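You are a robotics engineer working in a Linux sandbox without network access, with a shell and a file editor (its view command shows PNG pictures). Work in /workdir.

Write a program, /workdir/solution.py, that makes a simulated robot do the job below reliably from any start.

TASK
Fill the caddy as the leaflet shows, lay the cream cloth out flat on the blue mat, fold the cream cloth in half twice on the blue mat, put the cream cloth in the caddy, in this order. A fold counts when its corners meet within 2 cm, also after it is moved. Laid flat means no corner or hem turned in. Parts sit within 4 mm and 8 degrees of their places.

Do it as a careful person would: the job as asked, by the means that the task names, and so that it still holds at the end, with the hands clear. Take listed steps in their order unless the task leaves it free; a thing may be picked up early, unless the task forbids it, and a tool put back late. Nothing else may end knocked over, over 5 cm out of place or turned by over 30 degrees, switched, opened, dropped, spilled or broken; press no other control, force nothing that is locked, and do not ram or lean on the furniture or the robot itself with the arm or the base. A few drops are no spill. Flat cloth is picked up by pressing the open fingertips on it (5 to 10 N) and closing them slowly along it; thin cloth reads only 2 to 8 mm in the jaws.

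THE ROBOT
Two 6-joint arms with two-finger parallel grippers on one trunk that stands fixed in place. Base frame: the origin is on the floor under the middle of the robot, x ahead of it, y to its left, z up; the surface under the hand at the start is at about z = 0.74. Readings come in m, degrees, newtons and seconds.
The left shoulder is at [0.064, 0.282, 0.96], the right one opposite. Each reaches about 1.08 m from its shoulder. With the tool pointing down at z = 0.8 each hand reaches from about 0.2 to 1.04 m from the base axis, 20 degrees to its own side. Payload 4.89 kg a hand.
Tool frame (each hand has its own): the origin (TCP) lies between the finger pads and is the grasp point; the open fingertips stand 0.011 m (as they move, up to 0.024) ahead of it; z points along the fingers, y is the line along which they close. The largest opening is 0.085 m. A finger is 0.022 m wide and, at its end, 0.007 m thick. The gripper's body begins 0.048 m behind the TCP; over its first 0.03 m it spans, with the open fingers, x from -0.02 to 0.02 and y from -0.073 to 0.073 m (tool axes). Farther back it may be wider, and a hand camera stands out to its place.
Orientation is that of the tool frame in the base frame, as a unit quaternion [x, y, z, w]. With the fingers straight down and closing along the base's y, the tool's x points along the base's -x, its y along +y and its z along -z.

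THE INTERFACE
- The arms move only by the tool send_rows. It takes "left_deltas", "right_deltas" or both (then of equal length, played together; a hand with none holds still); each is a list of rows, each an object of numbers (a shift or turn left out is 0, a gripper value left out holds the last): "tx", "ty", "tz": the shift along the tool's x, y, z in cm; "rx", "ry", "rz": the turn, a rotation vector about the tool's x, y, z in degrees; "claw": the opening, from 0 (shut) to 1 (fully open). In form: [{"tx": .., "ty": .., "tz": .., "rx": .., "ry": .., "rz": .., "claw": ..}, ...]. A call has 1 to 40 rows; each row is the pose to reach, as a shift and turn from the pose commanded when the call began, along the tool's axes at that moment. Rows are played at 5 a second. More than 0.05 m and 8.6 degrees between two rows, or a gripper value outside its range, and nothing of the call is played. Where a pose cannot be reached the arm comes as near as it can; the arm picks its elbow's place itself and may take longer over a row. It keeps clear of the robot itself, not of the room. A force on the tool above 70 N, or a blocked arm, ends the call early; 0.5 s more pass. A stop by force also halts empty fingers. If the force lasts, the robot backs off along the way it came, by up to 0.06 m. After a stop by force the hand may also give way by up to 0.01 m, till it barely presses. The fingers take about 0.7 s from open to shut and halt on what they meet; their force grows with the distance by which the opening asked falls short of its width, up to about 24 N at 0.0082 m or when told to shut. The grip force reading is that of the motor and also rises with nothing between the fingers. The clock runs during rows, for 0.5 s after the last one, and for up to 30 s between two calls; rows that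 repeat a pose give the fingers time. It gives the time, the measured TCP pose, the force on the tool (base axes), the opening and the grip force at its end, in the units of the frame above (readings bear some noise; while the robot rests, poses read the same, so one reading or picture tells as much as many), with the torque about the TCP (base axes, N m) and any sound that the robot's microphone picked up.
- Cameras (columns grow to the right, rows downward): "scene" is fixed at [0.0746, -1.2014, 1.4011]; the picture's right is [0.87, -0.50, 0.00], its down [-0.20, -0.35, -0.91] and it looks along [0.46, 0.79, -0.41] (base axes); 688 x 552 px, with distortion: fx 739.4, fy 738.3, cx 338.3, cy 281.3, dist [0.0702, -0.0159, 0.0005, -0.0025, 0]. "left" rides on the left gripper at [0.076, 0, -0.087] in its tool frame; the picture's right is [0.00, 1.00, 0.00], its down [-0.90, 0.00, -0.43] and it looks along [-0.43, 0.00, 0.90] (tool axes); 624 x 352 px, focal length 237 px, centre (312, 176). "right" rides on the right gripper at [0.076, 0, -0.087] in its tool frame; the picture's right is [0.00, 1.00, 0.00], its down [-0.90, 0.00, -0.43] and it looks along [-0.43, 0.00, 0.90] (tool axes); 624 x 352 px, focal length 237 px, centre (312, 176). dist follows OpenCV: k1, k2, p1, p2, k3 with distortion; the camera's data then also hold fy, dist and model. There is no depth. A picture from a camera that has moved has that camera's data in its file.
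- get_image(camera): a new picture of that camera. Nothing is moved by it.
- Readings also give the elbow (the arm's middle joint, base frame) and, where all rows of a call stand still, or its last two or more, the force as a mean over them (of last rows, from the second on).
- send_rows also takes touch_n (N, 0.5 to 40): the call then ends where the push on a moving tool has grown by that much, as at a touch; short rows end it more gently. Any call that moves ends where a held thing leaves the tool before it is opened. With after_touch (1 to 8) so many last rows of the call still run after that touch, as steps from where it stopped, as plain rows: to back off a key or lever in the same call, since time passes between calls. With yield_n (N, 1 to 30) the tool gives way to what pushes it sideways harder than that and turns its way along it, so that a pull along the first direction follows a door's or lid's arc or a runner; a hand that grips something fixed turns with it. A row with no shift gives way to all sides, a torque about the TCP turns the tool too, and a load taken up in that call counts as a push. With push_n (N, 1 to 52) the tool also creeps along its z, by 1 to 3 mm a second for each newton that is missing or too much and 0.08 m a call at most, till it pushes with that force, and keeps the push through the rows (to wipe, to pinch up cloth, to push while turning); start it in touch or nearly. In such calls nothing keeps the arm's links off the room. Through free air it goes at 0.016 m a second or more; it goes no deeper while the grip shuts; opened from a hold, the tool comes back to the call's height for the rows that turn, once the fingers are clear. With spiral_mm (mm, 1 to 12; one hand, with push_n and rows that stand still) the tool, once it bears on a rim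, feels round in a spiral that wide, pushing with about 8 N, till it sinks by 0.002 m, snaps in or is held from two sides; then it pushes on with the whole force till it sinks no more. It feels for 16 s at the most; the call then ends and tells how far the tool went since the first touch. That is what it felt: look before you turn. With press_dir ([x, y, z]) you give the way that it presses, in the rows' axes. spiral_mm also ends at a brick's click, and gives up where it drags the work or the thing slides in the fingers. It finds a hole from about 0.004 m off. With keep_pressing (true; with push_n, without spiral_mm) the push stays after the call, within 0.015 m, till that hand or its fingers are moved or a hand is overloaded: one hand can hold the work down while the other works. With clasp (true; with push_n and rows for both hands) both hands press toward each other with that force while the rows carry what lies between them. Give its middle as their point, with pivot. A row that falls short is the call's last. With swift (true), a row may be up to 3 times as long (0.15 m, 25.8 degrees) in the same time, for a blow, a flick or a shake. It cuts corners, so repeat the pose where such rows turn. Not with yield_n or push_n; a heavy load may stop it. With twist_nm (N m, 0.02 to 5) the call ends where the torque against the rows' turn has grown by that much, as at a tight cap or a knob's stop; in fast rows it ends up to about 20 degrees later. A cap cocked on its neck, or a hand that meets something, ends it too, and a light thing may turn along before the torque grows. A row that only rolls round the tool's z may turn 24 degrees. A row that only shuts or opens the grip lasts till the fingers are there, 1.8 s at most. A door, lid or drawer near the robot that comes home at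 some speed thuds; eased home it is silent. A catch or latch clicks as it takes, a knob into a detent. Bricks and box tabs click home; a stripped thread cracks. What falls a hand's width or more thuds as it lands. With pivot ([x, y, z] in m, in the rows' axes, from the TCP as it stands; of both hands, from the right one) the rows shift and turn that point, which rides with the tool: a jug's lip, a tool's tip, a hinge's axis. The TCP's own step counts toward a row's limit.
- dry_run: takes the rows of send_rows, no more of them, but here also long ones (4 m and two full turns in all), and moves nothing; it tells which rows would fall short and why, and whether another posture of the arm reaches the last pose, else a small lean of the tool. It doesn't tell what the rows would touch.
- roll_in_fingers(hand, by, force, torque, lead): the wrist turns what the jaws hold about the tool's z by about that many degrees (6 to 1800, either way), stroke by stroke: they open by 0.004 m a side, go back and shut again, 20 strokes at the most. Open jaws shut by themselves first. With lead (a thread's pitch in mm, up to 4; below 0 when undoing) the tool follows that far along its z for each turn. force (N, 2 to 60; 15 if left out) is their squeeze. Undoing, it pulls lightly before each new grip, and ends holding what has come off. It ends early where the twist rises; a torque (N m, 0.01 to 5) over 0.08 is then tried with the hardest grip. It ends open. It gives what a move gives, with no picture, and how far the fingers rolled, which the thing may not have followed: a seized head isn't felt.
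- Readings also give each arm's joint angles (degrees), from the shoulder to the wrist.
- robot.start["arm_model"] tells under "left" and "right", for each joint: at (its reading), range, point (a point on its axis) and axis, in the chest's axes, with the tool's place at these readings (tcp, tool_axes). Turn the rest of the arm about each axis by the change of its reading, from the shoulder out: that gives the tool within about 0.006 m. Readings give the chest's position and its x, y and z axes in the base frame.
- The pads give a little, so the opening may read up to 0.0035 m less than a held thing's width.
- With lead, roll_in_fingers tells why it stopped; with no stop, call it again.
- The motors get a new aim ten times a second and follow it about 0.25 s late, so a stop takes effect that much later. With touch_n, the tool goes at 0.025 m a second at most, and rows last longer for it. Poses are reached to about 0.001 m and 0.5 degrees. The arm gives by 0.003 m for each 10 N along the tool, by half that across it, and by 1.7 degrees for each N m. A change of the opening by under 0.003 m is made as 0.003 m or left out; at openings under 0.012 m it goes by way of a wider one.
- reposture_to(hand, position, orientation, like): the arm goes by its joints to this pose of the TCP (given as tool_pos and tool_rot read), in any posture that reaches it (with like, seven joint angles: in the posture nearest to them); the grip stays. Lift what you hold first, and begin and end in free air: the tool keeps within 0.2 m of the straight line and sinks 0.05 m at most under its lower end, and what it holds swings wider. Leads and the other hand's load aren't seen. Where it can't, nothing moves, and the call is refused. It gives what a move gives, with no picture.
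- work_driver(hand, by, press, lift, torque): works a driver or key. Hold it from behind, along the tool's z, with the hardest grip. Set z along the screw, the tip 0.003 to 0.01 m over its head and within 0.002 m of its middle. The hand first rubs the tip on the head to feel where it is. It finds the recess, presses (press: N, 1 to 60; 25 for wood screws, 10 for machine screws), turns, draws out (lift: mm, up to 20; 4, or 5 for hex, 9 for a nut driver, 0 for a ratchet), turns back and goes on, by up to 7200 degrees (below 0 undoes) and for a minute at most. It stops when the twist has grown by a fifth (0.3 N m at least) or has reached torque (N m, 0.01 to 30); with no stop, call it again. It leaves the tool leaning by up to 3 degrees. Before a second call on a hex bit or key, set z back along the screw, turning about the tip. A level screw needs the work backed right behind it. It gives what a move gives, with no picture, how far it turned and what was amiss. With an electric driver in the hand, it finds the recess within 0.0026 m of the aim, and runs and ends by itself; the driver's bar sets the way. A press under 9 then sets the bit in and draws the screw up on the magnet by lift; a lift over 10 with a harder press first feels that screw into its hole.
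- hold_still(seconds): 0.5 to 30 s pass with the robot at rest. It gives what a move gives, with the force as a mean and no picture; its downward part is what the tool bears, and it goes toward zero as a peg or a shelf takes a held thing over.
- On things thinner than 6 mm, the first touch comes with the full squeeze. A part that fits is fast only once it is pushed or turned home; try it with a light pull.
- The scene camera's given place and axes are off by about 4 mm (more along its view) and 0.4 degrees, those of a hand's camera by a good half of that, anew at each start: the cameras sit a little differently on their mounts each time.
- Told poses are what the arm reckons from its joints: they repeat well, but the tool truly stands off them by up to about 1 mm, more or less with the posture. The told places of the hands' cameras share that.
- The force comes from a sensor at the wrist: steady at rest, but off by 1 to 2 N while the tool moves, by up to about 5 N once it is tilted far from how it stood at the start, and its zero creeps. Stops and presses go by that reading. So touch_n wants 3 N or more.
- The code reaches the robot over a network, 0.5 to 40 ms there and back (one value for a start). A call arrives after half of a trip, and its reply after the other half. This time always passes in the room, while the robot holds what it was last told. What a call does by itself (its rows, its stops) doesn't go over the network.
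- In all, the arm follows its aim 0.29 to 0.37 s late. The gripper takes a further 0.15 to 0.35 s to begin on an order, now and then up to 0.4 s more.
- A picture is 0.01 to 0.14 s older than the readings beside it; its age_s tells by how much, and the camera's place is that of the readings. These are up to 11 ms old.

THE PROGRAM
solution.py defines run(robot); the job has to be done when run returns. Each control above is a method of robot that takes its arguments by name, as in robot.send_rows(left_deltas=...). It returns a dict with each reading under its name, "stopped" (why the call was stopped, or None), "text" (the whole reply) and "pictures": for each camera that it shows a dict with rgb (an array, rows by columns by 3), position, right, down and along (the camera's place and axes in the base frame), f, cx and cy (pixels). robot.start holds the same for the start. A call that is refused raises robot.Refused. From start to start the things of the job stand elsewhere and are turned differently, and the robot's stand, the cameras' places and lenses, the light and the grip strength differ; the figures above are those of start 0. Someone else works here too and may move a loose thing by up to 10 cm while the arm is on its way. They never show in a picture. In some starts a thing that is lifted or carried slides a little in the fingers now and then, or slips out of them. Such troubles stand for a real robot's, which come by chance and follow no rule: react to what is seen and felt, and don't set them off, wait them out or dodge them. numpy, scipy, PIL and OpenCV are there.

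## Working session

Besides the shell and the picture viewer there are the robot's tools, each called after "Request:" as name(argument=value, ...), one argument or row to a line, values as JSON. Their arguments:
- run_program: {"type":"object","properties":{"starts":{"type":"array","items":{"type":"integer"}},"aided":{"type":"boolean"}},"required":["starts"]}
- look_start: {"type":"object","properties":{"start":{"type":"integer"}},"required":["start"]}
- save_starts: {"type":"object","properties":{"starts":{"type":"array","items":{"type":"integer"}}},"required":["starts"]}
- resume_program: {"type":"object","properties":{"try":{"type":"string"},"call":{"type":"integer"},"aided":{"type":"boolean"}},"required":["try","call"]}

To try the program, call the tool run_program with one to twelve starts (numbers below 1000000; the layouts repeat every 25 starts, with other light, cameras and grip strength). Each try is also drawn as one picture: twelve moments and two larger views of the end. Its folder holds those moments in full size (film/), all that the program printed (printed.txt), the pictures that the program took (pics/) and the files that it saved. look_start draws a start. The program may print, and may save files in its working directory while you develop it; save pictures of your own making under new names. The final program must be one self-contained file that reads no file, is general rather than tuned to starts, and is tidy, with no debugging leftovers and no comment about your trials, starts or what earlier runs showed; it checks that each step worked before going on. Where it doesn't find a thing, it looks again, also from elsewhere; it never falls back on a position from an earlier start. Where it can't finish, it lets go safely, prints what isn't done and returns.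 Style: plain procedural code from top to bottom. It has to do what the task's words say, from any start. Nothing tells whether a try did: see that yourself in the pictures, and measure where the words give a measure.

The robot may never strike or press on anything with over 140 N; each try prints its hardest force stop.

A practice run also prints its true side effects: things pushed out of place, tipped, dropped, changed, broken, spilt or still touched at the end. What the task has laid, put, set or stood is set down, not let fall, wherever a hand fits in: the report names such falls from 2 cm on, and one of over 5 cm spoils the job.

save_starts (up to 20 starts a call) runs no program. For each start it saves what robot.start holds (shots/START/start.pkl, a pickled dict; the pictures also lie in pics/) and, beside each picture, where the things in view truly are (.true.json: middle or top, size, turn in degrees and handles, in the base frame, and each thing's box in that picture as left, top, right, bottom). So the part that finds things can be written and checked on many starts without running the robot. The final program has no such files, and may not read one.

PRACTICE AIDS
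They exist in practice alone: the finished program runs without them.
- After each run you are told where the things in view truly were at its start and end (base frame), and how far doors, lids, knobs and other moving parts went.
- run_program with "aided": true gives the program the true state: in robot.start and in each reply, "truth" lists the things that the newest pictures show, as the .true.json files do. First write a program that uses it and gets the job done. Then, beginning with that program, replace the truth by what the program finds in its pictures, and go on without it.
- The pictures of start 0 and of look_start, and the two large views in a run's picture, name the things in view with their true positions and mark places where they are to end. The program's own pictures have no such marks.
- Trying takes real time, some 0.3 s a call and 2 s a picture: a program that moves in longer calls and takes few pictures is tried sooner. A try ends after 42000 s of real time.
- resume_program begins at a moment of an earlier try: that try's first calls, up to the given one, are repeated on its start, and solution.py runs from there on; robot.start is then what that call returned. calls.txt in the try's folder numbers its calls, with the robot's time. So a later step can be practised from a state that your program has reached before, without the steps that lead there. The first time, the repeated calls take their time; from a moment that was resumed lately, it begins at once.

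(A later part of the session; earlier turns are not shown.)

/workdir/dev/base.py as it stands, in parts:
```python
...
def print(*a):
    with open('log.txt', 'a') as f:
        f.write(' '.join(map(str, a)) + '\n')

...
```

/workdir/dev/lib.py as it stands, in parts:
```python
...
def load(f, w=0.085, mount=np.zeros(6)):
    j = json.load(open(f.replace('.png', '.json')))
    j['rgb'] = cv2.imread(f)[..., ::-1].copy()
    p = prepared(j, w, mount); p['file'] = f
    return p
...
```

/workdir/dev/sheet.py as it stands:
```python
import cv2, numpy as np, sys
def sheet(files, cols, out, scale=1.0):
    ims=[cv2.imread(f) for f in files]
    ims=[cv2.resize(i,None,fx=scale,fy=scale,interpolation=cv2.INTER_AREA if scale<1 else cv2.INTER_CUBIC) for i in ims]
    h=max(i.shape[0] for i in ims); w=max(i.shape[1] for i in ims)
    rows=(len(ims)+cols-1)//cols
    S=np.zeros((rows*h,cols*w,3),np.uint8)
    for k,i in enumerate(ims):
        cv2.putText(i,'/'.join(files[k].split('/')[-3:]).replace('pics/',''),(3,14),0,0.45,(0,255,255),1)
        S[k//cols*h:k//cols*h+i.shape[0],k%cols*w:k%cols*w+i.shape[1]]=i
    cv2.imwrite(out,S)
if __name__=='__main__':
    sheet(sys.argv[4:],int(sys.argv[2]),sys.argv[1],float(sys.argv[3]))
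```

View /workdir/view/a.png

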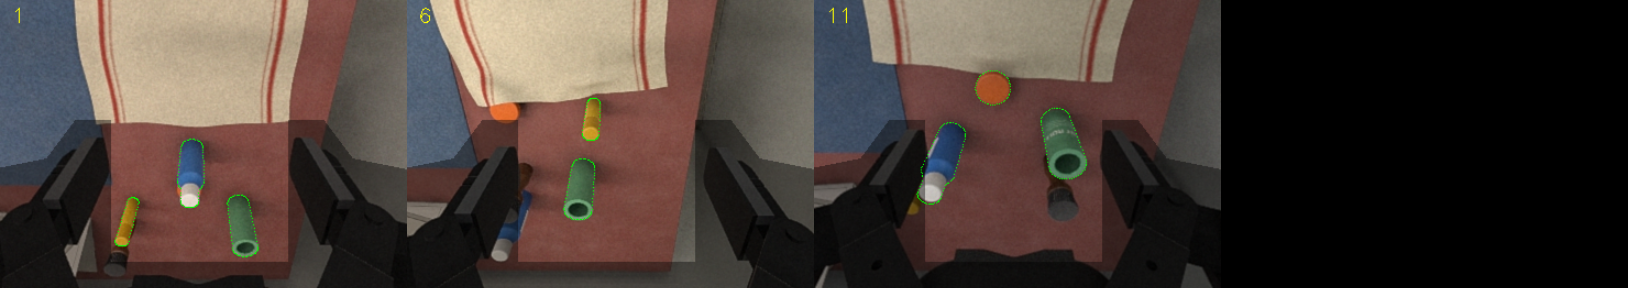

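```bash
cd /workdir; cat dev/e20.py; ls runs | tail -20; ls runs/027_start0 runs/027_start0/pics | head -80
```

```text
PARTS = [('blue starch bottle', 0.126, 0.021, 0.084), ('yellow stain stick', 0.092, 0.012, 0.075), ('round clothes brush', 0.106, 0.02, 0.085), ('green lint roll', 0.1, 0.023, 0.08), ('orange stopper', 0.025, 0.0235, 0.035)]

def slack(hand, p, R):
    z = R.apply([0, 0, 1])
    q = np.array(p) - 0.242 * z - [0.06, 0.42 if hand == 'left' else -0.42, 0.96]
    r = np.hypot(*q[:2])
    a = np.arctan2(q[1], q[0]) + np.arcsin(0.133 / r) * (1 if hand == 'left' else -1)
    out, side = np.array([np.cos(a), np.sin(a), 0]), np.array([-np.sin(a), np.cos(a), 0])
    u = unit(np.cross(z, side))
    q = q - side * (q @ side) - 0.1 * u
    return 0.817 - np.linalg.norm(q)

def plan_grasp(p, k, others):
    name, h, r, gz = PARTS[k]
    w = 2 * r + 0.024
    pts = np.array([[x, s * y, z] for s in (-1, 1) for x in (-0.011, 0.011) for y, z in ((w / 2 + 0.008, 0.02), (w / 2 + 0.016, -0.015), (w / 2 + 0.03, -0.035), (0.073, -0.05))] + [[x, 0, -0.06] for x in (-0.035, 0.035)] + [[0.085, y, -0.075] for y in (-0.03, 0, 0.03)])
    best = None
    for yaw in range(-120, 91, 10):
        for lean in (0, 15, 30, 40, -15, -30):
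            R = down(yaw, lean)
            g = np.array([*p[:2], 0.74 + gz])
            sl = min(slack('left', g + [0, 0, dz], R) for dz in (0, 0.14))
            Q = g + R.apply(pts)
            cl = min([0.02] + [max(np.linalg.norm(q[:2] - o[:2]) - PARTS[j][2], q[2] - 0.74 - PARTS[j][1]) for j, o in others.items() for q in Q])
            s = min(sl, 0.02) * 3 + cl - abs(lean) * 0.0002 - abs(yaw) * 0.00002
            if best is None or s > best[0]:
                best = s, yaw, lean, sl, cl
    print('   grasp', np.round(best, 3))
    return down(best[1], best[2]), w

def where(name, cam):
    snap(cam)
    t = [t for t in truth(name) if 'centre' in t]
    if t:
        print('   ', name, t[0]['centre'], 'tilt', t[0]['tilt'], 'yaw', t[0]['yaw'], t[0]['foot_top_z'])
        return np.array(t[0]['centre'])

def run(robot):
    begin(robot)
    go(left=([0.74, 0.25, 1.06], down(0, -10), 0.085), right=([0.70, -0.25, 1.06], down(0, -20), 0.085))
    snap('right'); m = np.array(truth('blue mat')[0]['top']); c = where('caddy', 'right')
    snap('left')
    pos = {k: np.array(truth(P[0])[0]['centre']) for k, P in enumerate(PARTS) if truth(P[0])}
    go(left=([0.80, 0.25, 1.02], down(0, 10), 0.085), right=([c[0] + 0.11, c[1], 0.92], down(90, -10), 0.085))
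    snap('right'); snap('left')
    pos.update({k: np.array(truth(P[0])[0]['centre']) for k, P in enumerate(PARTS) if truth(P[0])})
    relay = np.array([m[0] - 0.08, m[1], 0.744])
    for k, (name, h, r, gz) in enumerate(PARTS):
        if k not in pos:
            break
        say(name)
        for _ in range(3):
            p = pos[k]
            R, w = plan_grasp(p, k, {j: pos[j] for j in pos if j > k})
            go(left=[([*pose('left')[0][:2], 0.97], None, w), ([*p[:2], 0.95], R, w), ([*p[:2], 0.915 if k < 4 else 0.82], R, w)])
            q = where(name, 'left')
            if q is None: return
            pos[k] = q
            if np.linalg.norm(q - p) < 0.004: break
            print('   MOVED', q - p)
        g = np.array([*p[:2], p[2] - h / 2 + gz])
        go(left=[(g, R, w), (g, R, 0), (g, R, 0), (g, R, 0)], step=0.02); wg('left grip')
        up = 0.13 if k < 3 else 0.03
        go(left=[(g + [0, 0, up], R), ([*relay[:2], g[2] + up], R), (relay + [0, 0, gz + 0.02], R)], step=0.03); wg('carried'); text()
        q = where(name, 'left')
        if q is None or S['now']['left_gripper_width'] < 0.01 or S['now']['stopped']:
            S['now'] = robot.hold_still(seconds=2); snap('left'); snap('scene')
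            return
        go(left=(relay + [0, 0, gz - 0.006], R), step=0.004, opt=dict(touch_n=3)); wg('set')
        t = pose('left')[0]
        go(left=[(t, R, w)] * 3 + [([*t[:2], 0.93], R), ([m[0] - 0.05, m[1] + 0.3, 0.97], R)], step=0.03)
        R = down(90)
        go(right=[([*pose('right')[0][:2], 0.97], R, w), ([*relay[:2], 0.95], R, w), ([*relay[:2], 0.744 + h + 0.05], R, w)])
        p = where(name, 'right')
        g = np.array([*p[:2], 0.744 + gz])
        go(right=[([*p[:2], pose('right')[0][2]], R), (g, R, w), (g, R, 0), (g, R, 0), (g, R, 0)], step=0.02); wg('right grip')
        hole = c[:2] + [0.11, (0.093, 0.031, -0.031, -0.093, -0.093)[k]]
        mouth = (0.776, 0.776, 0.776, 0.804, 0.844)[k]
        go(right=[(g + [0, 0, mouth - 0.744 + 0.02], R), ([hole[0] - 0.08, hole[1], mouth + gz + 0.02], R), ([*hole, mouth + gz + 0.015], R)], step=0.03); wg('carried'); text()
        q = where(name, 'right')
        if q is None or S['now']['right_gripper_width'] < 0.01 or S['now']['stopped']:
            S['now'] = robot.hold_still(seconds=2); snap('right'); snap('scene')
            return
        c = [np.array(t['centre']) for t in truth('caddy') if 'centre' in t][0]
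        hole = c[:2] + [0.11, (0.093, 0.031, -0.031, -0.093, -0.093)[k]]
        t = np.array([*(pose('right')[0][:2] + hole - q[:2]), mouth + gz + 0.006])
        go(right=(t, R)); snap('right')
        seat = (0.744, 0.744, 0.744, 0.744, 0.831)[k] + gz
        go(right=([*t[:2], seat - 0.004], R), step=0.005, opt=dict(touch_n=6)); wg('touch'); print('    above seat', pose('right')[0][2] - seat, S['now']['right_contact_force'], S['now']['right_torque']); text()
        if pose('right')[0][2] - seat > (0.02 if k < 4 else 0.011):
            play(dict(right=[(*pose('right'), None)] * 3), push_n=12, spiral_mm=4); wg('spiral'); text()
        play(dict(right=[(*pose('right'), None)] * 8), push_n=20); wg('push'); text()
        where(name, 'right')
        t = pose('right')[0]
        go(right=[(t + [0, 0, 0.003], R, w)] * 3 + [([*t[:2], 0.94], R)], step=0.03)
        where(name, 'right'); print(truth('caddy')[-1])
    say('end')
021_start10
021_start110
021_start135
021_start35
021_start60
021_start85
022_start10
023_start10
024_start10
025_start10
026_start10
027_start0
027_start1
027_start2
027_start23
027_start5
027_start6
028_start13
028_start21
028_start24
runs/027_start0:
calls.txt
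film
film.png
log.txt
pics
printed.txt
solution.py

runs/027_start0/pics:
000_left.json
000_left.png
000_right.json
000_right.png
000_scene.json
000_scene.png
002_right.json
002_right.png
003_right.json
003_right.png
004_left.json
004_left.png
006_right.json
006_right.png
007_left.json
007_left.png
010_left.json
010_left.png
014_left.json
014_left.png
020_right.json
020_right.png
024_right.json
024_right.png
026_right.json
026_right.png
030_right.json
030_right.png
032_right.json
032_right.png
034_left.json
034_left.png
039_left.json
039_left.png
044_right.json
044_right.png
048_right.json
048_right.png
051_right.json
051_right.png
056_right.json
056_right.png
058_right.json
058_right.png
061_left.json
061_left.png
065_left.json
065_left.png
070_right.json
070_right.png
074_right.json
074_right.png
076_right.json
076_right.png
082_right.json
082_right.png
084_right.json
084_right.png
086_left.json
086_left.png
090_left.json
090_left.png
095_right.json
095_right.png
099_right.json
099_right.png
101_right.json
101_right.png
106_right.json
106_right.png
```

```bash
cd /workdir; cat dev/e9.py dev/e18.py dev/e19.py; cat dev/mk.sh dev/last.sh
```

```text
def run(robot):
    begin(robot)
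    C = cloth()
    v = variant()
    m = truth('blue mat', robot.start)[0]['top']
    e = unit(C[3][:2] - C[2][:2]); n = np.array([e[1], -e[0]])
    yaw = np.degrees(np.arctan2(n[1], n[0]))
    H = (('right', -1), ('left', 1))
    if v in (0, 1, 2, 3):
        ia, ib, w = [0.03, 0.05, 0.04, 0.06][v], 0.022, 0.034
        a = C[2][:2] - ia * n + ib * e
        b = C[3][:2] - ia * n - ib * e
        Ra, Rb = down(yaw + 90), down(yaw - 90)
        go(right=([*a, 0.90], Ra), left=([*b, 0.90], Rb))
        pinch4(dict(right=(a, Ra, w), left=(b, Rb, w)), 0.741, 7, 3)
        a, b = pose('right')[0][:2], pose('left')[0][:2]
        d = np.linalg.norm(a - b) / 2 - 0.001
        def both(x, z, c=0, y=m[1], lean=0): return {h: tip([x, y + s * d, z], lean_x(h, lean), c) for h, s in H}
        L = 0.282 - ia - 0.015
        x0 = m[0] - 0.141 - 0.03 + [0.03, -0.01, -0.01, -0.01][v]
        go(**seq(dict(right=tip([*a, 0.77], Ra, 0), left=tip([*b, 0.77], Rb, 0)), both(0.55, 0.76 + L, y=(a[1] + b[1]) / 2), both(x0 - 0.06, 0.765 + L)), step=0.04)
        go(**seq(both(x0 - 0.03, 0.745 + L), both(x0 + L - 0.06, 0.80), both(x0 + L + 0.005, 0.80)), step=0.025)
        say('laid'); cloth()
        if v == 0:
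            go(**seq(both(x0 + L + 0.04, 0.752)), step=0.01)
            go(**seq(both(x0 + L + 0.04, 0.752, 0.03), both(x0 + L + 0.04, 0.752, 0.03), both(x0 + L + 0.04, 0.752, 0.03), both(x0 + L + 0.04, 0.81, 0.03)))
        elif v in (1, 3):
            f = ia - 0.015
            go(**seq(both(x0 + L + 0.01, 0.745 + f), both(x0 + L + 0.01 - 0.8 * f, 0.753)), step=0.01)
            x = x0 + L + 0.01 - 0.8 * f
            cloth('down')
            go(**seq(both(x, 0.753, 0.03), both(x, 0.753, 0.03), both(x, 0.753, 0.03), both(x, 0.81, 0.03)))
        else:
            go(**seq(both(x0 + L + 0.005, 0.79, lean=45)))
            go(**seq(both(x0 + L + 0.005, 0.754, lean=45)), step=0.01)
            cloth('down'); snap('scene')
            x = x0 + L + 0.005
            go(**seq(both(x, 0.758, 0.015, lean=45), both(x, 0.758, 0.015, lean=45), both(x, 0.758, 0.015, lean=45), both(x - 0.04, 0.80, 0.015, lean=45), both(x - 0.04, 0.82, 0.015)))
        say('released'); C = cloth(); snap('right'); snap('left')
        if v == 0:
            drag(dict(right=(C[1][:2] + [0.015, 0.02], down(90), [[-0.06, 0]]), left=(C[0][:2] + [0.015, -0.02], down(-90), [[-0.06, 0]])))
        else:
            drag(dict(right=(C[2][:2] + [-0.005, 0.02], down(90), [[0.06, -0.003]]), left=(C[3][:2] + [-0.005, -0.02], down(-90), [[0.06, 0.003]])))
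        overview(m)
    if v == 4:
        a = C[2][:2] - 0.015 * n + 0.015 * e
        b = C[3][:2] - 0.015 * n - 0.015 * e
        go(right=([*a, 0.90], down(90)), left=([*b, 0.90], down(-90)))
        print(m, a, b)
        drag(dict(right=(a, down(90), [[0.03, -0.05]]), left=(b, down(-90), [[0.03, -0.05]])), floor=0.742)
        C = cloth()
        a = C[2][:2] - 0.012 * n + 0.012 * e
        go(left=([0.6, 0.45, 0.95], down(0)))
        drag(dict(right=(a, down(90), [[m[0] + 0.13 - a[0], -0.04], [0, m[1] - 0.16 - a[1] + 0.04]])), step=0.012)
        overview(m)
    if v == 5:
        ia, ib, w = 0.014, 0.07, 0.034
        a = C[2][:2] - ia * n + ib * e
        b = C[3][:2] - ia * n - ib * e
        Ra, Rb = down(yaw), down(yaw)
        go(right=([*a, 0.90], Ra), left=([*b, 0.90], Rb))
        k = w / 2
        pinch4(dict(right=(a, Ra, w), left=(b, Rb, w)), 0.741, 7, 3, dict(right=np.array([*(k * e), 0]), left=np.array([*(-k * e), 0])))
        a, b = pose('right')[0][:2], pose('left')[0][:2]
        d = np.linalg.norm(a - b) / 2 - 0.001
        def both(x, z, c=0, y=m[1], dd=0): return {h: tip([x, y + s * (d + dd), z], down(0), c) for h, s in H}
        go(**seq(dict(right=tip([*a, 0.80], Ra, 0), left=tip([*b, 0.80], Rb, 0)), both(m[0] + 0.09, 0.85, y=m[1] + 0.1), both(m[0] + 0.1, 0.83), both(m[0] + 0.14, 0.79), both(m[0] + 0.135, 0.749)), step=0.02)
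        cloth('down'); snap('right'); snap('left')
        play({h: [(*pose(h), 0)] * 4 + [(pose(h)[0] + [0, s * k * (i + 1) / 5, 0], pose(h)[1], w * (i + 1) / 5) for i in range(5)] + [(pose(h)[0] + [0, s * k, 0], pose(h)[1], w)] * 2 for h, s in H}, push_n=5)
        go(**{h: (pose(h)[0] + [0, 0, 0.08], None) for h in ('left', 'right')})
        overview(m)

def run(robot):
    begin(robot)
    v = variant()
    m, C = to_strip(robot, -0.14)
    X, Y = mat_mask(S['img']['pictures']['right'], m)
    yc = C[:, 1].mean()
    k = np.abs(Y - yc) < 0.02
    xn, xf = np.percentile(X[k], 0.5), np.percentile(X[k], 99.5)
    print('edges', xn, xf, yc, (np.percentile(Y, 0.3) + np.percentile(Y, 99.7)) / 2)
    A, B, c0, push, second, gx = [(0, -22, -0.007, 7, 0, 0.03), (6, -16, 0.003, 7, 0, 0.05), (0, -22, 0.003, 7, 0, 0.07), (6, -16, 0.003, 7, 0.015, 0.04), (3, -19, 0.002, 10, 0, 0.02), (0, -22, -0.007, 7, 0.02, 0.04)][v]
    w = 0.034
    sp = dict(left=tilt(A), right=tilt(B))
    P = dict(left=np.array([xn + c0 + (0.011 if A == 0 else 0), yc, 0.745]), right=np.array([xf - 0.008, yc, 0.746]))
    go(right=corner_tip(P['right'] + [0.03, 0, 0.08], sp['right'], w), left=corner_tip(P['left'] + [-0.03, 0.15, 0.1], sp['left'], w))
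    go(**{h: [corner_tip(P[h] + [0, 0, 0.04], sp[h], w), corner_tip(P[h] + [0, 0, 0.003], sp[h], w)] for h in sp})
    bear(sp, w, push); snap('left')
    play({h: [(*pose(h), 0)] * 5 for h in sp}, push_n=push)
    wg('closed'); squeeze(sp)
    if second:
        q, R = pose('left')
        go(left=[(q + [0, 0, 0.004], R, 0.016)] * 2 + [(q + [second, 0, 0.004], R, 0.016), (q + [second, 0, 0.002], R, 0.016)] + [(q + [second, 0, 0.002], R, 0)] * 3, step=0.007)
        wg('second'); text(); squeeze(sp)
    snap('left')
    print(np.round((corners() - C)[:, :2] * 1000).tolist())
    L = 0.17 - w / 2
    T = {h: pose(h)[0] + pose(h)[1].apply([0, 0, 0.024]) for h in sp}
    def both(y, z, c=0, roll=0): return {h: tip([T[h][0], y, z], Rot.from_euler('x', roll, degrees=True) * sp[h], c) for h in sp}
    y0 = m[1] - 0.17
    go(**seq(both(yc, 0.765 + L), both(y0 - 0.02, 0.765 + L)), step=0.02)
    report('hang'); text()
    y = y0 + L + 0.04
    go(**seq(both(y0, 0.745 + L), both(y0 + L - 0.03, 0.79, 0, -10), both(y, 0.756, 0, -20)), step=0.012)
    report('laid'); text()
    go(**seq(*[both(y, 0.756, 0.02, -20)] * 2, both(y + 0.02, 0.785, 0.02, -20), both(y + 0.02, 0.84, 0.02, -10)), step=0.015)
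    go(left=([0.45, 0.2, 0.95], down(0)))
    overview(m, 'fold2'); report('fold2')
    X, Y = mat_mask(S['img']['pictures']['right'], m)
    x = np.percentile(X[Y < Y.min() + 0.04], 2) + gx
    ye = np.percentile(Y[np.abs(X - x) < 0.012], 0.3)
    R = tilt(0, -5)
    w = 0.05
    p = np.array([x, ye + w / 2 - 0.006, 0.7465])
    go(right=[tipw(p + [0, 0, 0.05], R, w), tipw(p + [0, 0, 0.004], R, w)])
    bear(['right'], w, 8)
    q = pose('right')[0]; s = np.array([0, w / 2, 0]); n = 6
    play(dict(right=[(q + s * (i + 1) / n, R, w * (1 - (i + 1) / n)) for i in range(n)] + [(q + s, R, 0)] * 4), push_n=8)
    wg('edge'); squeeze(['right']); report('edge'); snap('right')
    T = pose('right')[0] - [0, 0, 0.024]
    b = m[:2] + [-0.052, -0.37]
    def one(y, z, c=0, roll=0, x=b[0] - 0.07 + gx): return tip([x, y, z], tilt(0, roll), c)
    go(right=[one(T[1] - 0.01, 0.77, x=T[0]), one(b[1] + 0.17, 0.81, 0, 10), one(b[1] + 0.10, 0.81, 0, 10), one(b[1] + 0.03, 0.79, 0, 10), one(b[1] - 0.02, 0.775, 0, 20), one(b[1] - 0.075, 0.758, 0, 25)], step=0.015)
    report('laid'); text()
    y = b[1] - 0.075
    go(right=[one(y, 0.758, 0.025, 25)] * 2 + [one(y - 0.015, 0.79, 0.025, 25), one(y - 0.015, 0.85, 0.025, 15)], step=0.015)
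    go(right=([b[0] + 0.06, b[1], 0.96], down(0, -20), 0.085))
    report('end'); snap('right')

def run(robot):
    begin(robot)
    roll, gx, w, mode = [(2.5, 0.045, 0.055, 'hang'), (2, 0.06, 0.06, 'low'), (2, 0.03, 0.06, 'hang')][(runno() - 25) % 3]
    m = np.array([0.675, -0.105])
    S['now'] = robot.hold_still(seconds=0.5)
    X, Y = mat_mask(snap('right'), m)
    report('start')
    x = np.percentile(X[Y < Y.min() + 0.04], 2) + gx
    ye = np.percentile(Y[np.abs(X - x) < 0.012], 0.3)
    R = tilt(0, roll)
    p = np.array([x, ye + w / 2 - 0.006, 0.7465])
    go(right=[tipw(p + [0, 0, 0.05], R, w), tipw(p + [0, 0, 0.004], R, w)])
    bear(['right'], w, 8)
    for _ in range(4):
        F, Q = S['now']['right_contact_force'], S['now']['right_torque']
        arm = (Q[0] - 0.02 * F[1]) / F[2] / (w / 2 + 0.003)
        print('bear', roll, F, Q, round(arm, 2), pose('right')[0])
        if abs(arm) < 0.5:
            break
        roll += 1.0 * np.sign(arm)
        R = tilt(0, roll)
        play(dict(right=[(pose('right')[0], R, w)] * 4), push_n=8)
    q = pose('right')[0]; s = np.array([0, 0.5, 0]); n = 5
    ws = np.linspace(w, 0.016, n + 1)[1:]
    play(dict(right=[(q + s * (w - c), R, c) for c in ws] + [(q + s * (w - 0.016), R, 0.016)] * 2), push_n=8)
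    wg('part'); print(S['now']['right_torque']); report('part'); snap('right')
    q = pose('right')[0]
    if runno() == 25:
        play(dict(right=[(q + [0, 0, 0.0007], R, None)] * 2)); wg('unloaded')
        play(dict(right=[(q + [0, 0, 0.0007], R, 0)] * 5))
    else:
        play(dict(right=[(q + [0, 0.002, 0], R, 0.002)] * 5), push_n=3); wg('2mm')
        play(dict(right=[(*pose('right'), 0)] * 4))
    wg('edge'); report('edge'); snap('right')
    T = pose('right')[0] - [0, 0, 0.024]
    b = m[:2] + [-0.052, -0.37]
    def one(y, z, c=0, roll=0, x=b[0] - 0.07 + gx): return tip([x, y, z], tilt(0, roll), c)
    if mode == 'low':
        go(right=[one(T[1] - 0.01, 0.77, x=T[0]), one(b[1] + 0.17, 0.81, 0, 10), one(b[1] + 0.10, 0.81, 0, 10), one(b[1] + 0.03, 0.79, 0, 10)], step=0.015)
        report('over'); wg('over'); snap('scene')
        if spread(corners()) > 100: return
        go(right=[one(b[1] - 0.02, 0.775, 0, 10), one(b[1] - 0.06, 0.752, 0, 0)], step=0.015)
    else:
        go(right=[one(T[1] + 0.01, 0.80, x=T[0]), one(T[1] + 0.06, 0.88, x=T[0]), one(T[1] + 0.08, 0.94, x=T[0]), one(b[1] + 0.09, 0.94)], step=0.02)
        report('hang'); wg('hang'); snap('scene')
        if spread(corners()) > 100: return
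        go(right=[one(b[1] + 0.09, 0.885), one(b[1] - 0.02, 0.79, 0, 10), one(b[1] - 0.06, 0.752, 0, 0)], step=0.015)
    report('laid'); text(); snap('right')
    y = b[1] - 0.06
    go(right=[one(y, 0.751, 0.016)] * 2 + [tipw([b[0] - 0.07 + gx, y - (c - 0.016) / 2, 0.751], down(), c) for c in (0.026, 0.036, 0.046, 0.056, 0.056)] + [one(y - 0.02, 0.79, 0.056), one(y - 0.02, 0.85, 0.056)], step=0.015)
    go(right=([b[0] + 0.02, b[1], 0.90], down(0, -20), 0.085))
    report('end'); snap('right')
#!/bin/bash
cat /workdir/dev/base.py "$@" > /workdir/solution.py
#!/bin/bash
# last.sh n cols scale [pattern]
cd /workdir; d=$(ls -d runs/* | tail -1); cat $d/log.txt | cut -c1-180; python3 dev/sheet.py view/a.png $2 $3 $(ls $d/pics/*${4:-}.png | tail -$1)
```

```bash
cd /workdir; python3 - <<'E'
import json,numpy as np
np.set_printoptions(precision=3,suppress=True,linewidth=200)
for s in range(25):
    T={}
    for c in ('scene','left','right'):
        for t in json.load(open(f'shots/{s}/pics/000_{c}.true.json'))['things']:
            T.setdefault(t['name']+('T' if 'top' in t else ''),t)
    if s==0:
        for k,v in T.items(): print(k,{a:b for a,b in v.items() if a!='box'})
    m=np.array(T['blue matT']['top'])
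    L=[v for k,v in T.items() if 'leaflet' in k]
    P=[np.array(T[n]['centre'])[:2]-m[:2] if n in T else np.array([np.nan]*2) for n in ['blue starch bottle','yellow stain stick','round clothes brush','green lint roll','orange stopper']]
    print(s,m[:2],[(np.array(l.get('centre',l.get('top')))-m,l.get('yaw')) for l in L],*P)
E
grep -n "left the\|stop" runs/027_start1/log.txt | head; tail -5 runs/027_start1/log.txt; cat runs/027_start1/printed.txt | tail -5
```

```text
blue starch bottle {'name': 'blue starch bottle', 'centre': [0.763, 0.145, 0.803], 'size': [0.042, 0.042, 0.126], 'yaw': -95.0, 'tilt': 0, 'foot_top_z': [0.74, 0.866]}
yellow stain stick {'name': 'yellow stain stick', 'centre': [0.696, 0.334, 0.787], 'size': [0.024, 0.024, 0.092], 'yaw': -57.0, 'tilt': 1, 'foot_top_z': [0.74, 0.833]}
round clothes brush {'name': 'round clothes brush', 'centre': [0.938, 0.296, 0.793], 'size': [0.04, 0.04, 0.106], 'yaw': -40.0, 'tilt': 0, 'foot_top_z': [0.74, 0.846]}
green lint roll {'name': 'green lint roll', 'centre': [0.872, 0.211, 0.79], 'size': [0.046, 0.044, 0.1], 'yaw': 38.0, 'tilt': 0, 'foot_top_z': [0.74, 0.84]}
orange stopper {'name': 'orange stopper', 'centre': [0.758, 0.224, 0.752], 'size': [0.047, 0.047, 0.025], 'yaw': -1.0, 'tilt': 0, 'foot_top_z': [0.74, 0.765]}
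cream cloth {'name': 'cream cloth', 'centre': [0.574, 0.237, 0.74], 'corners': [[0.446, 0.09, 0.697], [0.691, 0.053, 0.745], [0.725, 0.392, 0.741], [0.449, 0.427, 0.741]], 'top_z': 0.745, 'own_corners': [[0.449, 0.427, 0.741], [0.446, 0.09, 0.697], [0.691, 0.053, 0.745], [0.725, 0.392, 0.741]], 'lies_open': 0.99}
blue matT {'name': 'blue mat', 'top': [0.675, -0.105, 0.744], 'size': [0.42, 0.36], 'yaw': -90.0}
caddyT {'name': 'caddy', 'top': [0.623, -0.475, 0.744], 'size': [0.248, 0.214], 'yaw': -90.0}
caddy {'name': 'caddy', 'centre': [0.66, -0.475, 0.772], 'size': [0.26, 0.3, 0.064], 'yaw': -90.0, 'tilt': 0, 'foot_top_z': [0.74, 0.804]}
0 [ 0.675 -0.105] [] [0.088 0.25 ] [0.021 0.439] [0.263 0.401] [0.197 0.316] [0.083 0.329]
1 [ 0.675 -0.005] [] [0.089 0.372] [0.227 0.247] [0.285 0.23 ] [0.232 0.467] [0.174 0.366]
2 [ 0.725 -0.055] [] [0.052 0.368] [0.156 0.43 ] [0.14 0.29] [0.311 0.311] [-0.021  0.508]
3 [ 0.725 -0.055] [] [0.229 0.199] [0.134 0.302] [-0.077  0.497] [0.113 0.374] [0.213 0.331]
4 [ 0.675 -0.055] [] [0.041 0.326] [0.251 0.436] [0.122 0.282] [0.183 0.352] [0.061 0.432]
5 [ 0.625 -0.105] [(array([0.336, 0.08 , 0.129]), -99.0)] [0.12  0.273] [0.133 0.351] [0.069 0.342] [0.176 0.43 ] [0.046 0.428]
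6 [ 0.775 -0.055] [] [0.255 0.283] [0.04  0.434] [0.183 0.297] [0.179 0.412] [0.042 0.289]
7 [ 0.675 -0.105] [(array([0.346, 0.033, 0.129]), -91.0)] [0.099 0.363] [0.089 0.507] [0.178 0.507] [0.059 0.274] [0.195 0.323]
8 [ 0.625 -0.155] [(array([ 0.328, -0.034,  0.129]), -94.0)] [0.065 0.235] [0.081 0.449] [0.017 0.505] [0.229 0.42 ] [0.134 0.366]
9 [ 0.725 -0.155] [] [0.199 0.26 ] [0.059 0.234] [0.103 0.374] [0.092 0.299] [0.19  0.396]
10 [ 0.675 -0.105] [] [0.26  0.418] [0.293 0.161] [0.288 0.265] [0.178 0.392] [0.156 0.314]
11 [ 0.625 -0.155] [] [0.143 0.279] [0.207 0.233] [0.194 0.443] [0.12  0.443] [0.055 0.348]
12 [ 0.675 -0.055] [] [0.066 0.333] [0.049 0.252] [0.241 0.456] [0.152 0.431] [nan nan]
13 [ 0.625 -0.105] [(array([ 0.338, -0.135,  0.129]), -78.0)] [0.109 0.522] [0.301 0.338] [0.257 0.165] [0.121 0.271] [0.129 0.39 ]
14 [ 0.675 -0.055] [] [0.275 0.327] [0.034 0.44 ] [0.048 0.363] [0.188 0.36 ] [0.097 0.276]
15 [ 0.675 -0.105] [] [0.039 0.447] [0.215 0.241] [0.018 0.546] [0.171 0.391] [0.105 0.289]
16 [ 0.625 -0.155] [(array([ 0.346, -0.162,  0.129]), -92.0)] [0.041 0.337] [0.275 0.296] [0.069 0.261] [0.191 0.314] [0.048 0.514]
17 [0.675 0.045] [] [0.127 0.264] [0.219 0.156] [0.051 0.365] [0.309 0.232] [0.134 0.447]
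18 [ 0.775 -0.105] [] [0.166 0.243] [0.116 0.459] [0.125 0.372] [0.185 0.459] [0.073 0.279]
19 [ 0.675 -0.005] [] [0.061 0.343] [0.201 0.416] [0.179 0.482] [0.246 0.265] [0.171 0.325]
20 [0.725 0.045] [] [0.205 0.237] [0.111 0.303] [0.292 0.255] [0.136 0.414] [0.05  0.288]
21 [ 0.625 -0.105] [(array([ 0.329, -0.114,  0.129]), -91.0)] [0.309 0.277] [0.146 0.541] [0.073 0.323] [0.332 0.181] [-0.03   0.521]
22 [ 0.625 -0.155] [] [0.094 0.271] [0.1   0.345] [0.107 0.421] [0.286 0.158] [0.193 0.298]
23 [ 0.675 -0.155] [(array([ 0.303, -0.148,  0.129]), -100.0)] [0.204 0.264] [0.084 0.267] [0.166 0.384] [0.086 0.423] [0.1   0.358]
24 [ 0.625 -0.055] [(array([ 0.325, -0.132,  0.129]), -85.0)] [0.307 0.295] [0.135 0.499] [0.179 0.385] [0.081 0.403] [0.088 0.262]
2:[4s sim 5.0] blue starch bottle stop=None
10:    set 17.2 l: w0.0405 g32.0 z0.8284 Fz0.7 r: w0.0851 g0.1 z0.9201 Fz0.6 stopped in row 7 (left hand): the force on the tool changed by as much as was asked; the commanded pose now lies on the row's line, as far along as the tool got
13:    carried 29.8 l: w0.0665 g0.2 z0.97 Fz-0.3 r: w0.0023 g2.3 z0.8798 Fz0.9 stopped in row 6 (right hand): the held thing left the tool; the commanded pose is now the measured one
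14:['stopped in row 6 (right hand): the held thing left the tool; the commanded pose is now the measured one']
    blue starch bottle [0.595, -0.005, 0.807] tilt 0 yaw 92.0 [0.744, 0.87]
    right grip 28.2 l: w0.0665 g0.1 z0.97 Fz-0.4 r: w0.0405 g31.0 z0.8285 Fz1.0 
    carried 29.8 l: w0.0665 g0.2 z0.97 Fz-0.3 r: w0.0023 g2.3 z0.8798 Fz0.9 stopped in row 6 (right hand): the held thing left the tool; the commanded pose is now the measured one
['stopped in row 6 (right hand): the held thing left the tool; the commanded pose is now the measured one']
    blue starch bottle [0.596, -0.005, 0.807] tilt 0 yaw 96.0 [0.744, 0.87]
```

```bash
cd /workdir; python3 dev/sheet.py view/a.png 5 0.55 $(for s in $(seq 0 24); do echo shots/$s/pics/000_left.png; done); nproc
```

```text
2
```

View /workdir/view/a.png

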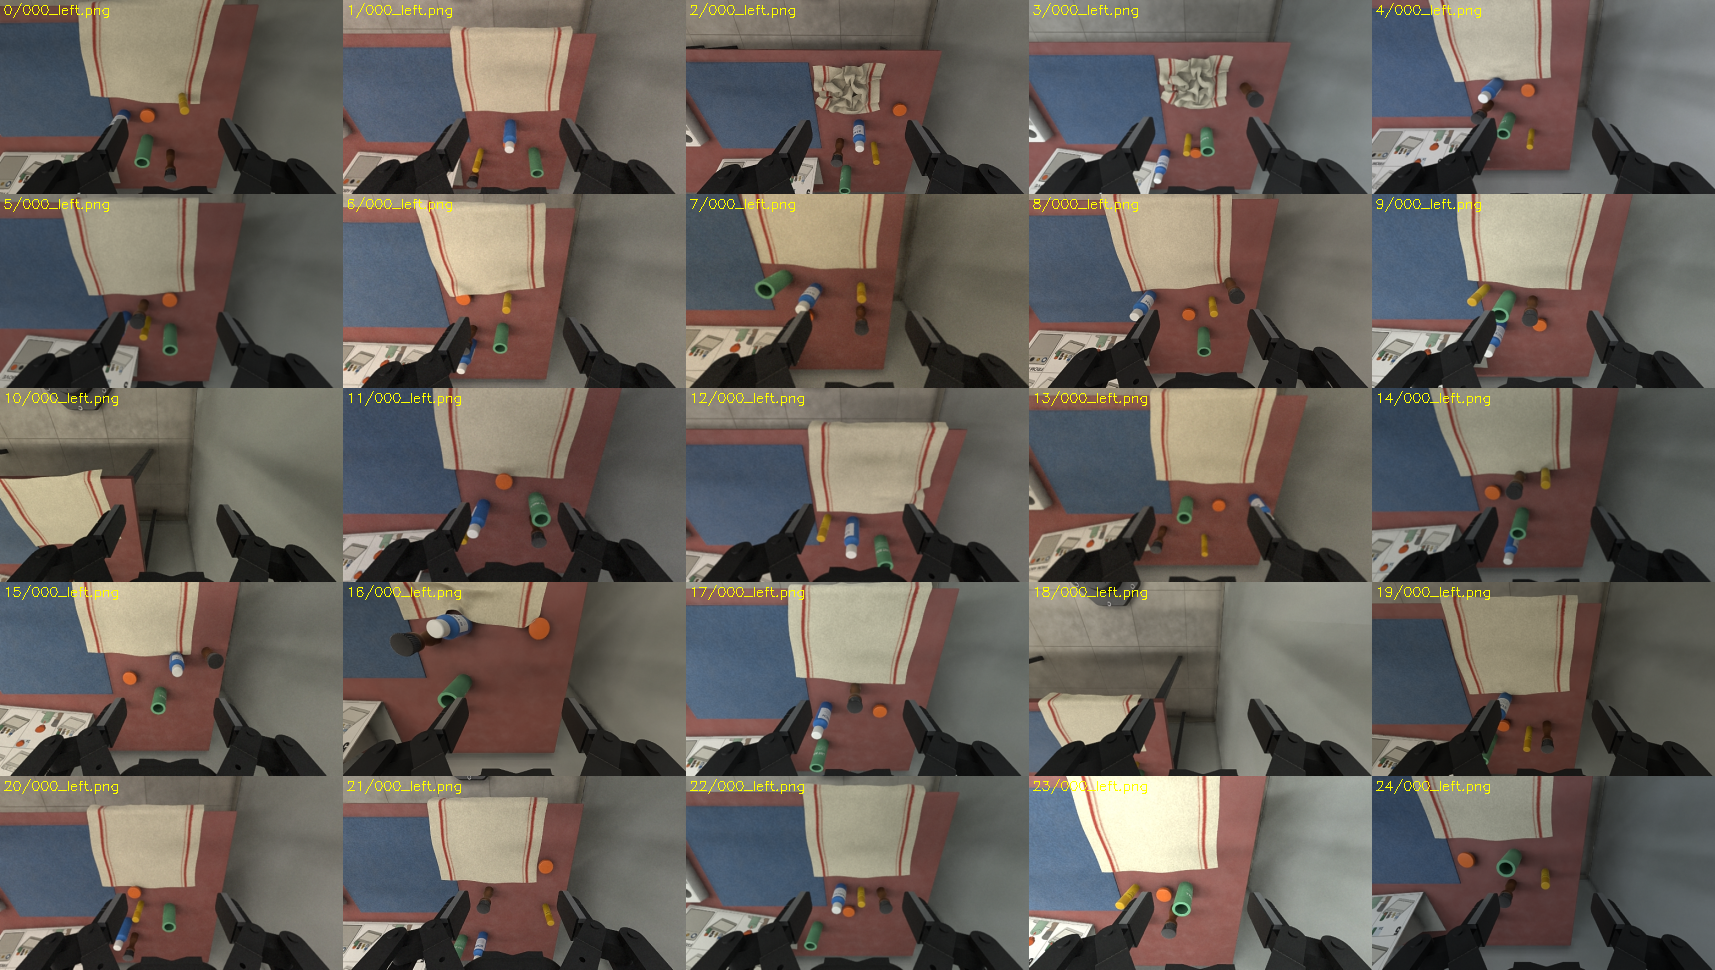

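```bash
cd /workdir; python3 - <<'E'
import json,numpy as np,glob
seen={}
for f in sorted(glob.glob('shots/*/pics/*.true.json')):
    for t in json.load(open(f))['things']:
        if 'leaflet' in t['name']:
            seen[int(f.split('/')[1])]=t
for k in sorted(seen): print(k,{a:b for a,b in seen[k].items() if a not in('box','name')})
E
python3 dev/sheet.py view/a.png 3 0.9 shots/5/pics/000_scene.png shots/3/pics/000_scene.png shots/2/pics/000_scene.png runs/028_start21/pics/00[2-7]*.png; ls runs/028_start21/pics/*.png
```

```text
5 {'centre': [0.961, -0.025, 0.873], 'size': [0.42, 0.193, 0.265], 'yaw': -99.0, 'tilt': 0, 'foot_top_z': [0.74, 1.005]}
7 {'centre': [1.021, -0.072, 0.873], 'size': [0.42, 0.193, 0.265], 'yaw': -91.0, 'tilt': 0, 'foot_top_z': [0.74, 1.005]}
8 {'centre': [0.953, -0.189, 0.873], 'size': [0.42, 0.193, 0.265], 'yaw': -94.0, 'tilt': 0, 'foot_top_z': [0.74, 1.005]}
13 {'centre': [0.963, -0.24, 0.873], 'size': [0.42, 0.193, 0.265], 'yaw': -78.0, 'tilt': 0, 'foot_top_z': [0.74, 1.005]}
16 {'centre': [0.971, -0.317, 0.873], 'size': [0.42, 0.193, 0.265], 'yaw': -92.0, 'tilt': 0, 'foot_top_z': [0.74, 1.005]}
21 {'centre': [0.954, -0.219, 0.873], 'size': [0.42, 0.193, 0.265], 'yaw': -91.0, 'tilt': 0, 'foot_top_z': [0.74, 1.005]}
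23 {'centre': [0.978, -0.303, 0.873], 'size': [0.42, 0.193, 0.265], 'yaw': -100.0, 'tilt': 0, 'foot_top_z': [0.74, 1.005]}
24 {'centre': [0.95, -0.187, 0.873], 'size': [0.42, 0.193, 0.265], 'yaw': -85.0, 'tilt': 0, 'foot_top_z': [0.74, 1.005]}
25 {'centre': [1.03, -0.142, 0.873], 'size': [0.42, 0.193, 0.265], 'yaw': -91.0, 'tilt': 0, 'foot_top_z': [0.74, 1.005]}
30 {'centre': [0.961, -0.025, 0.873], 'size': [0.42, 0.193, 0.265], 'yaw': -99.0, 'tilt': 0, 'foot_top_z': [0.74, 1.005]}
32 {'centre': [1.021, -0.072, 0.873], 'size': [0.42, 0.193, 0.265], 'yaw': -91.0, 'tilt': 0, 'foot_top_z': [0.74, 1.005]}
35 {'centre': [1.0, -0.237, 0.873], 'size': [0.42, 0.193, 0.265], 'yaw': -109.0, 'tilt': 0, 'foot_top_z': [0.74, 1.005]}
runs/028_start21/pics/000_left.png
runs/028_start21/pics/000_right.png
runs/028_start21/pics/000_scene.png
runs/028_start21/pics/002_right.png
runs/028_start21/pics/003_left.png
runs/028_start21/pics/005_right.png
runs/028_start21/pics/008_right.png
runs/028_start21/pics/010_right.png
runs/028_start21/pics/013_right.png
runs/028_start21/pics/015_right.png
runs/028_start21/pics/019_left.png
runs/028_start21/pics/021_left.png
runs/028_start21/pics/024_left.png
runs/028_start21/pics/026_left.png
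runs/028_start21/pics/029_left.png
runs/028_start21/pics/031_left.png
runs/028_start21/pics/034_left.png
runs/028_start21/pics/036_left.png
```

View /workdir/view/a.png

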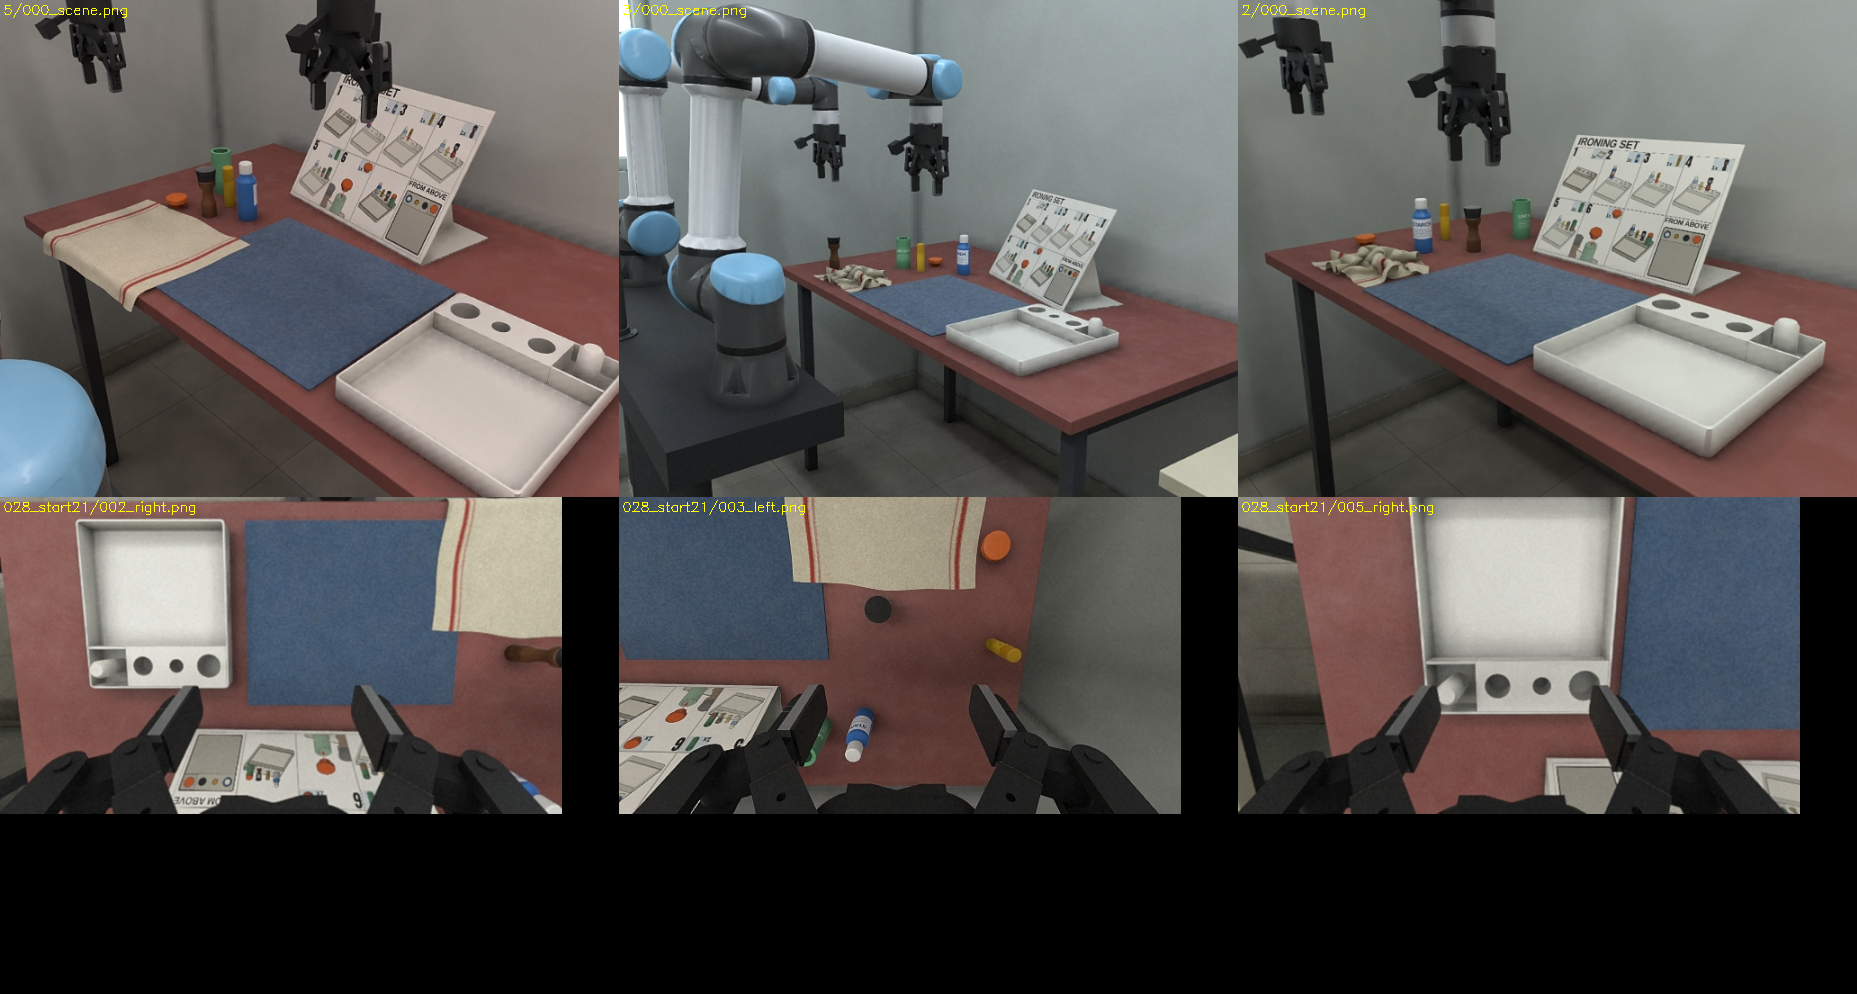

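```bash
cd /workdir; cat dev/t1.py | head -50; cat dev/e21.py; grep -h "stop=" runs/027_*/log.txt | sed 's/.*stop=//' | sort | uniq -c; head -12 runs/028_start21/calls.txt | cut -c1-200
```

```text
exec(open('/workdir/dev/lib.py').read())
import time
S['filled']=0
for s,c,m in ((13,(.61,-.475),(.625,-.105)),(21,(.61,-.475),(.625,-.105)),(24,(.61,-.425),(.625,-.055))):
    P=[load(f) for f in sorted(glob.glob(f'runs/028_start{s}/pics/*right.png'))[1:]]
    t=time.time(); mat=find_mat(P[0]); print('mat',mat-at(m,MAT_Z),time.time()-t)
    t=time.time(); r=find_caddy(P[0],mat+[0,-.37,0],0.15,np.arange(-30,31,3)); print('caddy',r[0]-at(c,TABLE_Z),r[1].as_rotvec(degrees=True),time.time()-t)
    t=time.time(); p,rot,mount,share=fit_edges(P[1:],caddy_outline,*r,(.005,.005,0,0,0,2),mount_slack=(0.003,0.3),reach=9)
    print('BA',p-at(c,TABLE_Z),rot.as_rotvec(degrees=True),mount[:3]*1000,np.degrees(mount[3:]),share,time.time()-t)
    Q=[remounted(q,mount) for q in P]
    print('mat',find_mat(Q[0])-at(m,MAT_Z))
    for q in Q:
        a=fit_edges([q],caddy_outline,p,rot,(.005,.005,0,0,0,2)); print('   ',(a[0]-p)*1000,round(a[3],2))
    # per feature
    for y,z,rad in CADDY_RINGS:
        best=max(((fit_edges(Q[1:],lambda *_:segments_of(circle((ROW_X,y,z),rr)),p,rot,(.002,.002,.002,0,0,0),reach=3),rr) for rr in [rad]),key=lambda b:b[0][3])
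        pp=best[0][0]; o=[]
        for q in Q[1:]:
            sg=segments_of(circle((ROW_X,y,z),rad)); e=project(q,pp+rot.apply(sg.mean(1))); cc=project(q,pp+rot.apply([ROW_X,y,z])); n=e-cc; L=np.linalg.norm(n,axis=1); off,tr=edge_offsets(q,e,n/L[:,None],2)
            o+=list((off/L*rad)[tr>.5])
        print('  ring',y,(pp-p)*1000,'r',round((rad+np.median(o))*1000,2),round(best[0][3],2))
    for k,(n,run) in enumerate(rectangle_sides(CADDY_HALF,RIM_Z,.015)):
        V=[q for q in Q if n@(rot.inv().apply(q['position']-p)-run[0])<-.01]
        b=fit_edges(V,lambda *_:segments_of(run),p,rot,(*np.abs(n[:2])*.002,0,0,0,0),reach=3); print('  side',n,(b[0]-p)*1000,len(V))
tile([draw(q,caddy_outline,p,rot,k=1) for q in Q],3)

N = ['blue starch bottle', 'yellow stain stick', 'round clothes brush', 'green lint roll', 'orange stopper']
def run(robot):
    begin(robot)
    go(left=([0.74, 0.25, 1.06], down(0, -10), 0.085), right=([0.70, -0.25, 1.06], down(0, -20), 0.085))
    snap('right'); c = [t for t in truth('caddy') if 'centre' in t][0]['centre']; m = truth('blue mat')[0]['top']
    snap('left')
    pos = [truth(n)[0]['centre'] for n in N if truth(n)]
    for p, R in (((0.06, 0, 0.96), down(0, -15)), ((0.13, 0.0, 0.88), down(0, 0)), ((0.11, 0.03, 0.89), down(90, 0)), ((0.11, 0.02, 0.89), down(135, 0)), ((0.11, -0.02, 0.89), down(-60, 0))):
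        go(right=([c[0] + p[0], c[1] + p[1], p[2]], R)); snap('right'); say()
    go(right=([m[0], m[1] - 0.3, 0.98], down(0)))
    go(left=([m[0] + 0.05, m[1] + 0.3, 1.04], down(0, -20))); snap('left')
    go(left=([m[0] + 0.0, m[1] + 0.1, 0.98], down(0, -20))); snap('left')
    go(left=([m[0] + 0.0, m[1] + 0.05, 0.98], down(-90, -10))); snap('left')
    for p in pos:
        front = any(-0.3 < q[0] - p[0] < -0.03 and abs(q[1] - p[1]) < 0.1 and q[2] > 0.77 for q in pos)
        z = 0.92 if front else 0.845
        x = p[0] - (0.05 if p[2] > 0.77 else 0.01)
        R = down(0, 40 if front else 50)
        go(left=[([*pose('left')[0][:2], 0.97], None), ([x, p[1], 0.97], R), ([x, p[1], z], R)]); snap('left'); say()
     31 None
1 1.9 s send_rows
2 1.9 s get_image
3 2.0 s get_image
4 3.9 s send_rows
5 4.0 s get_image
6 5.3 s send_rows
7 5.3 s get_image
8 8.4 s send_rows
9 8.5 s get_image
10 10.4 s send_rows
11 10.4 s get_image
12 11.9 s send_rows
```

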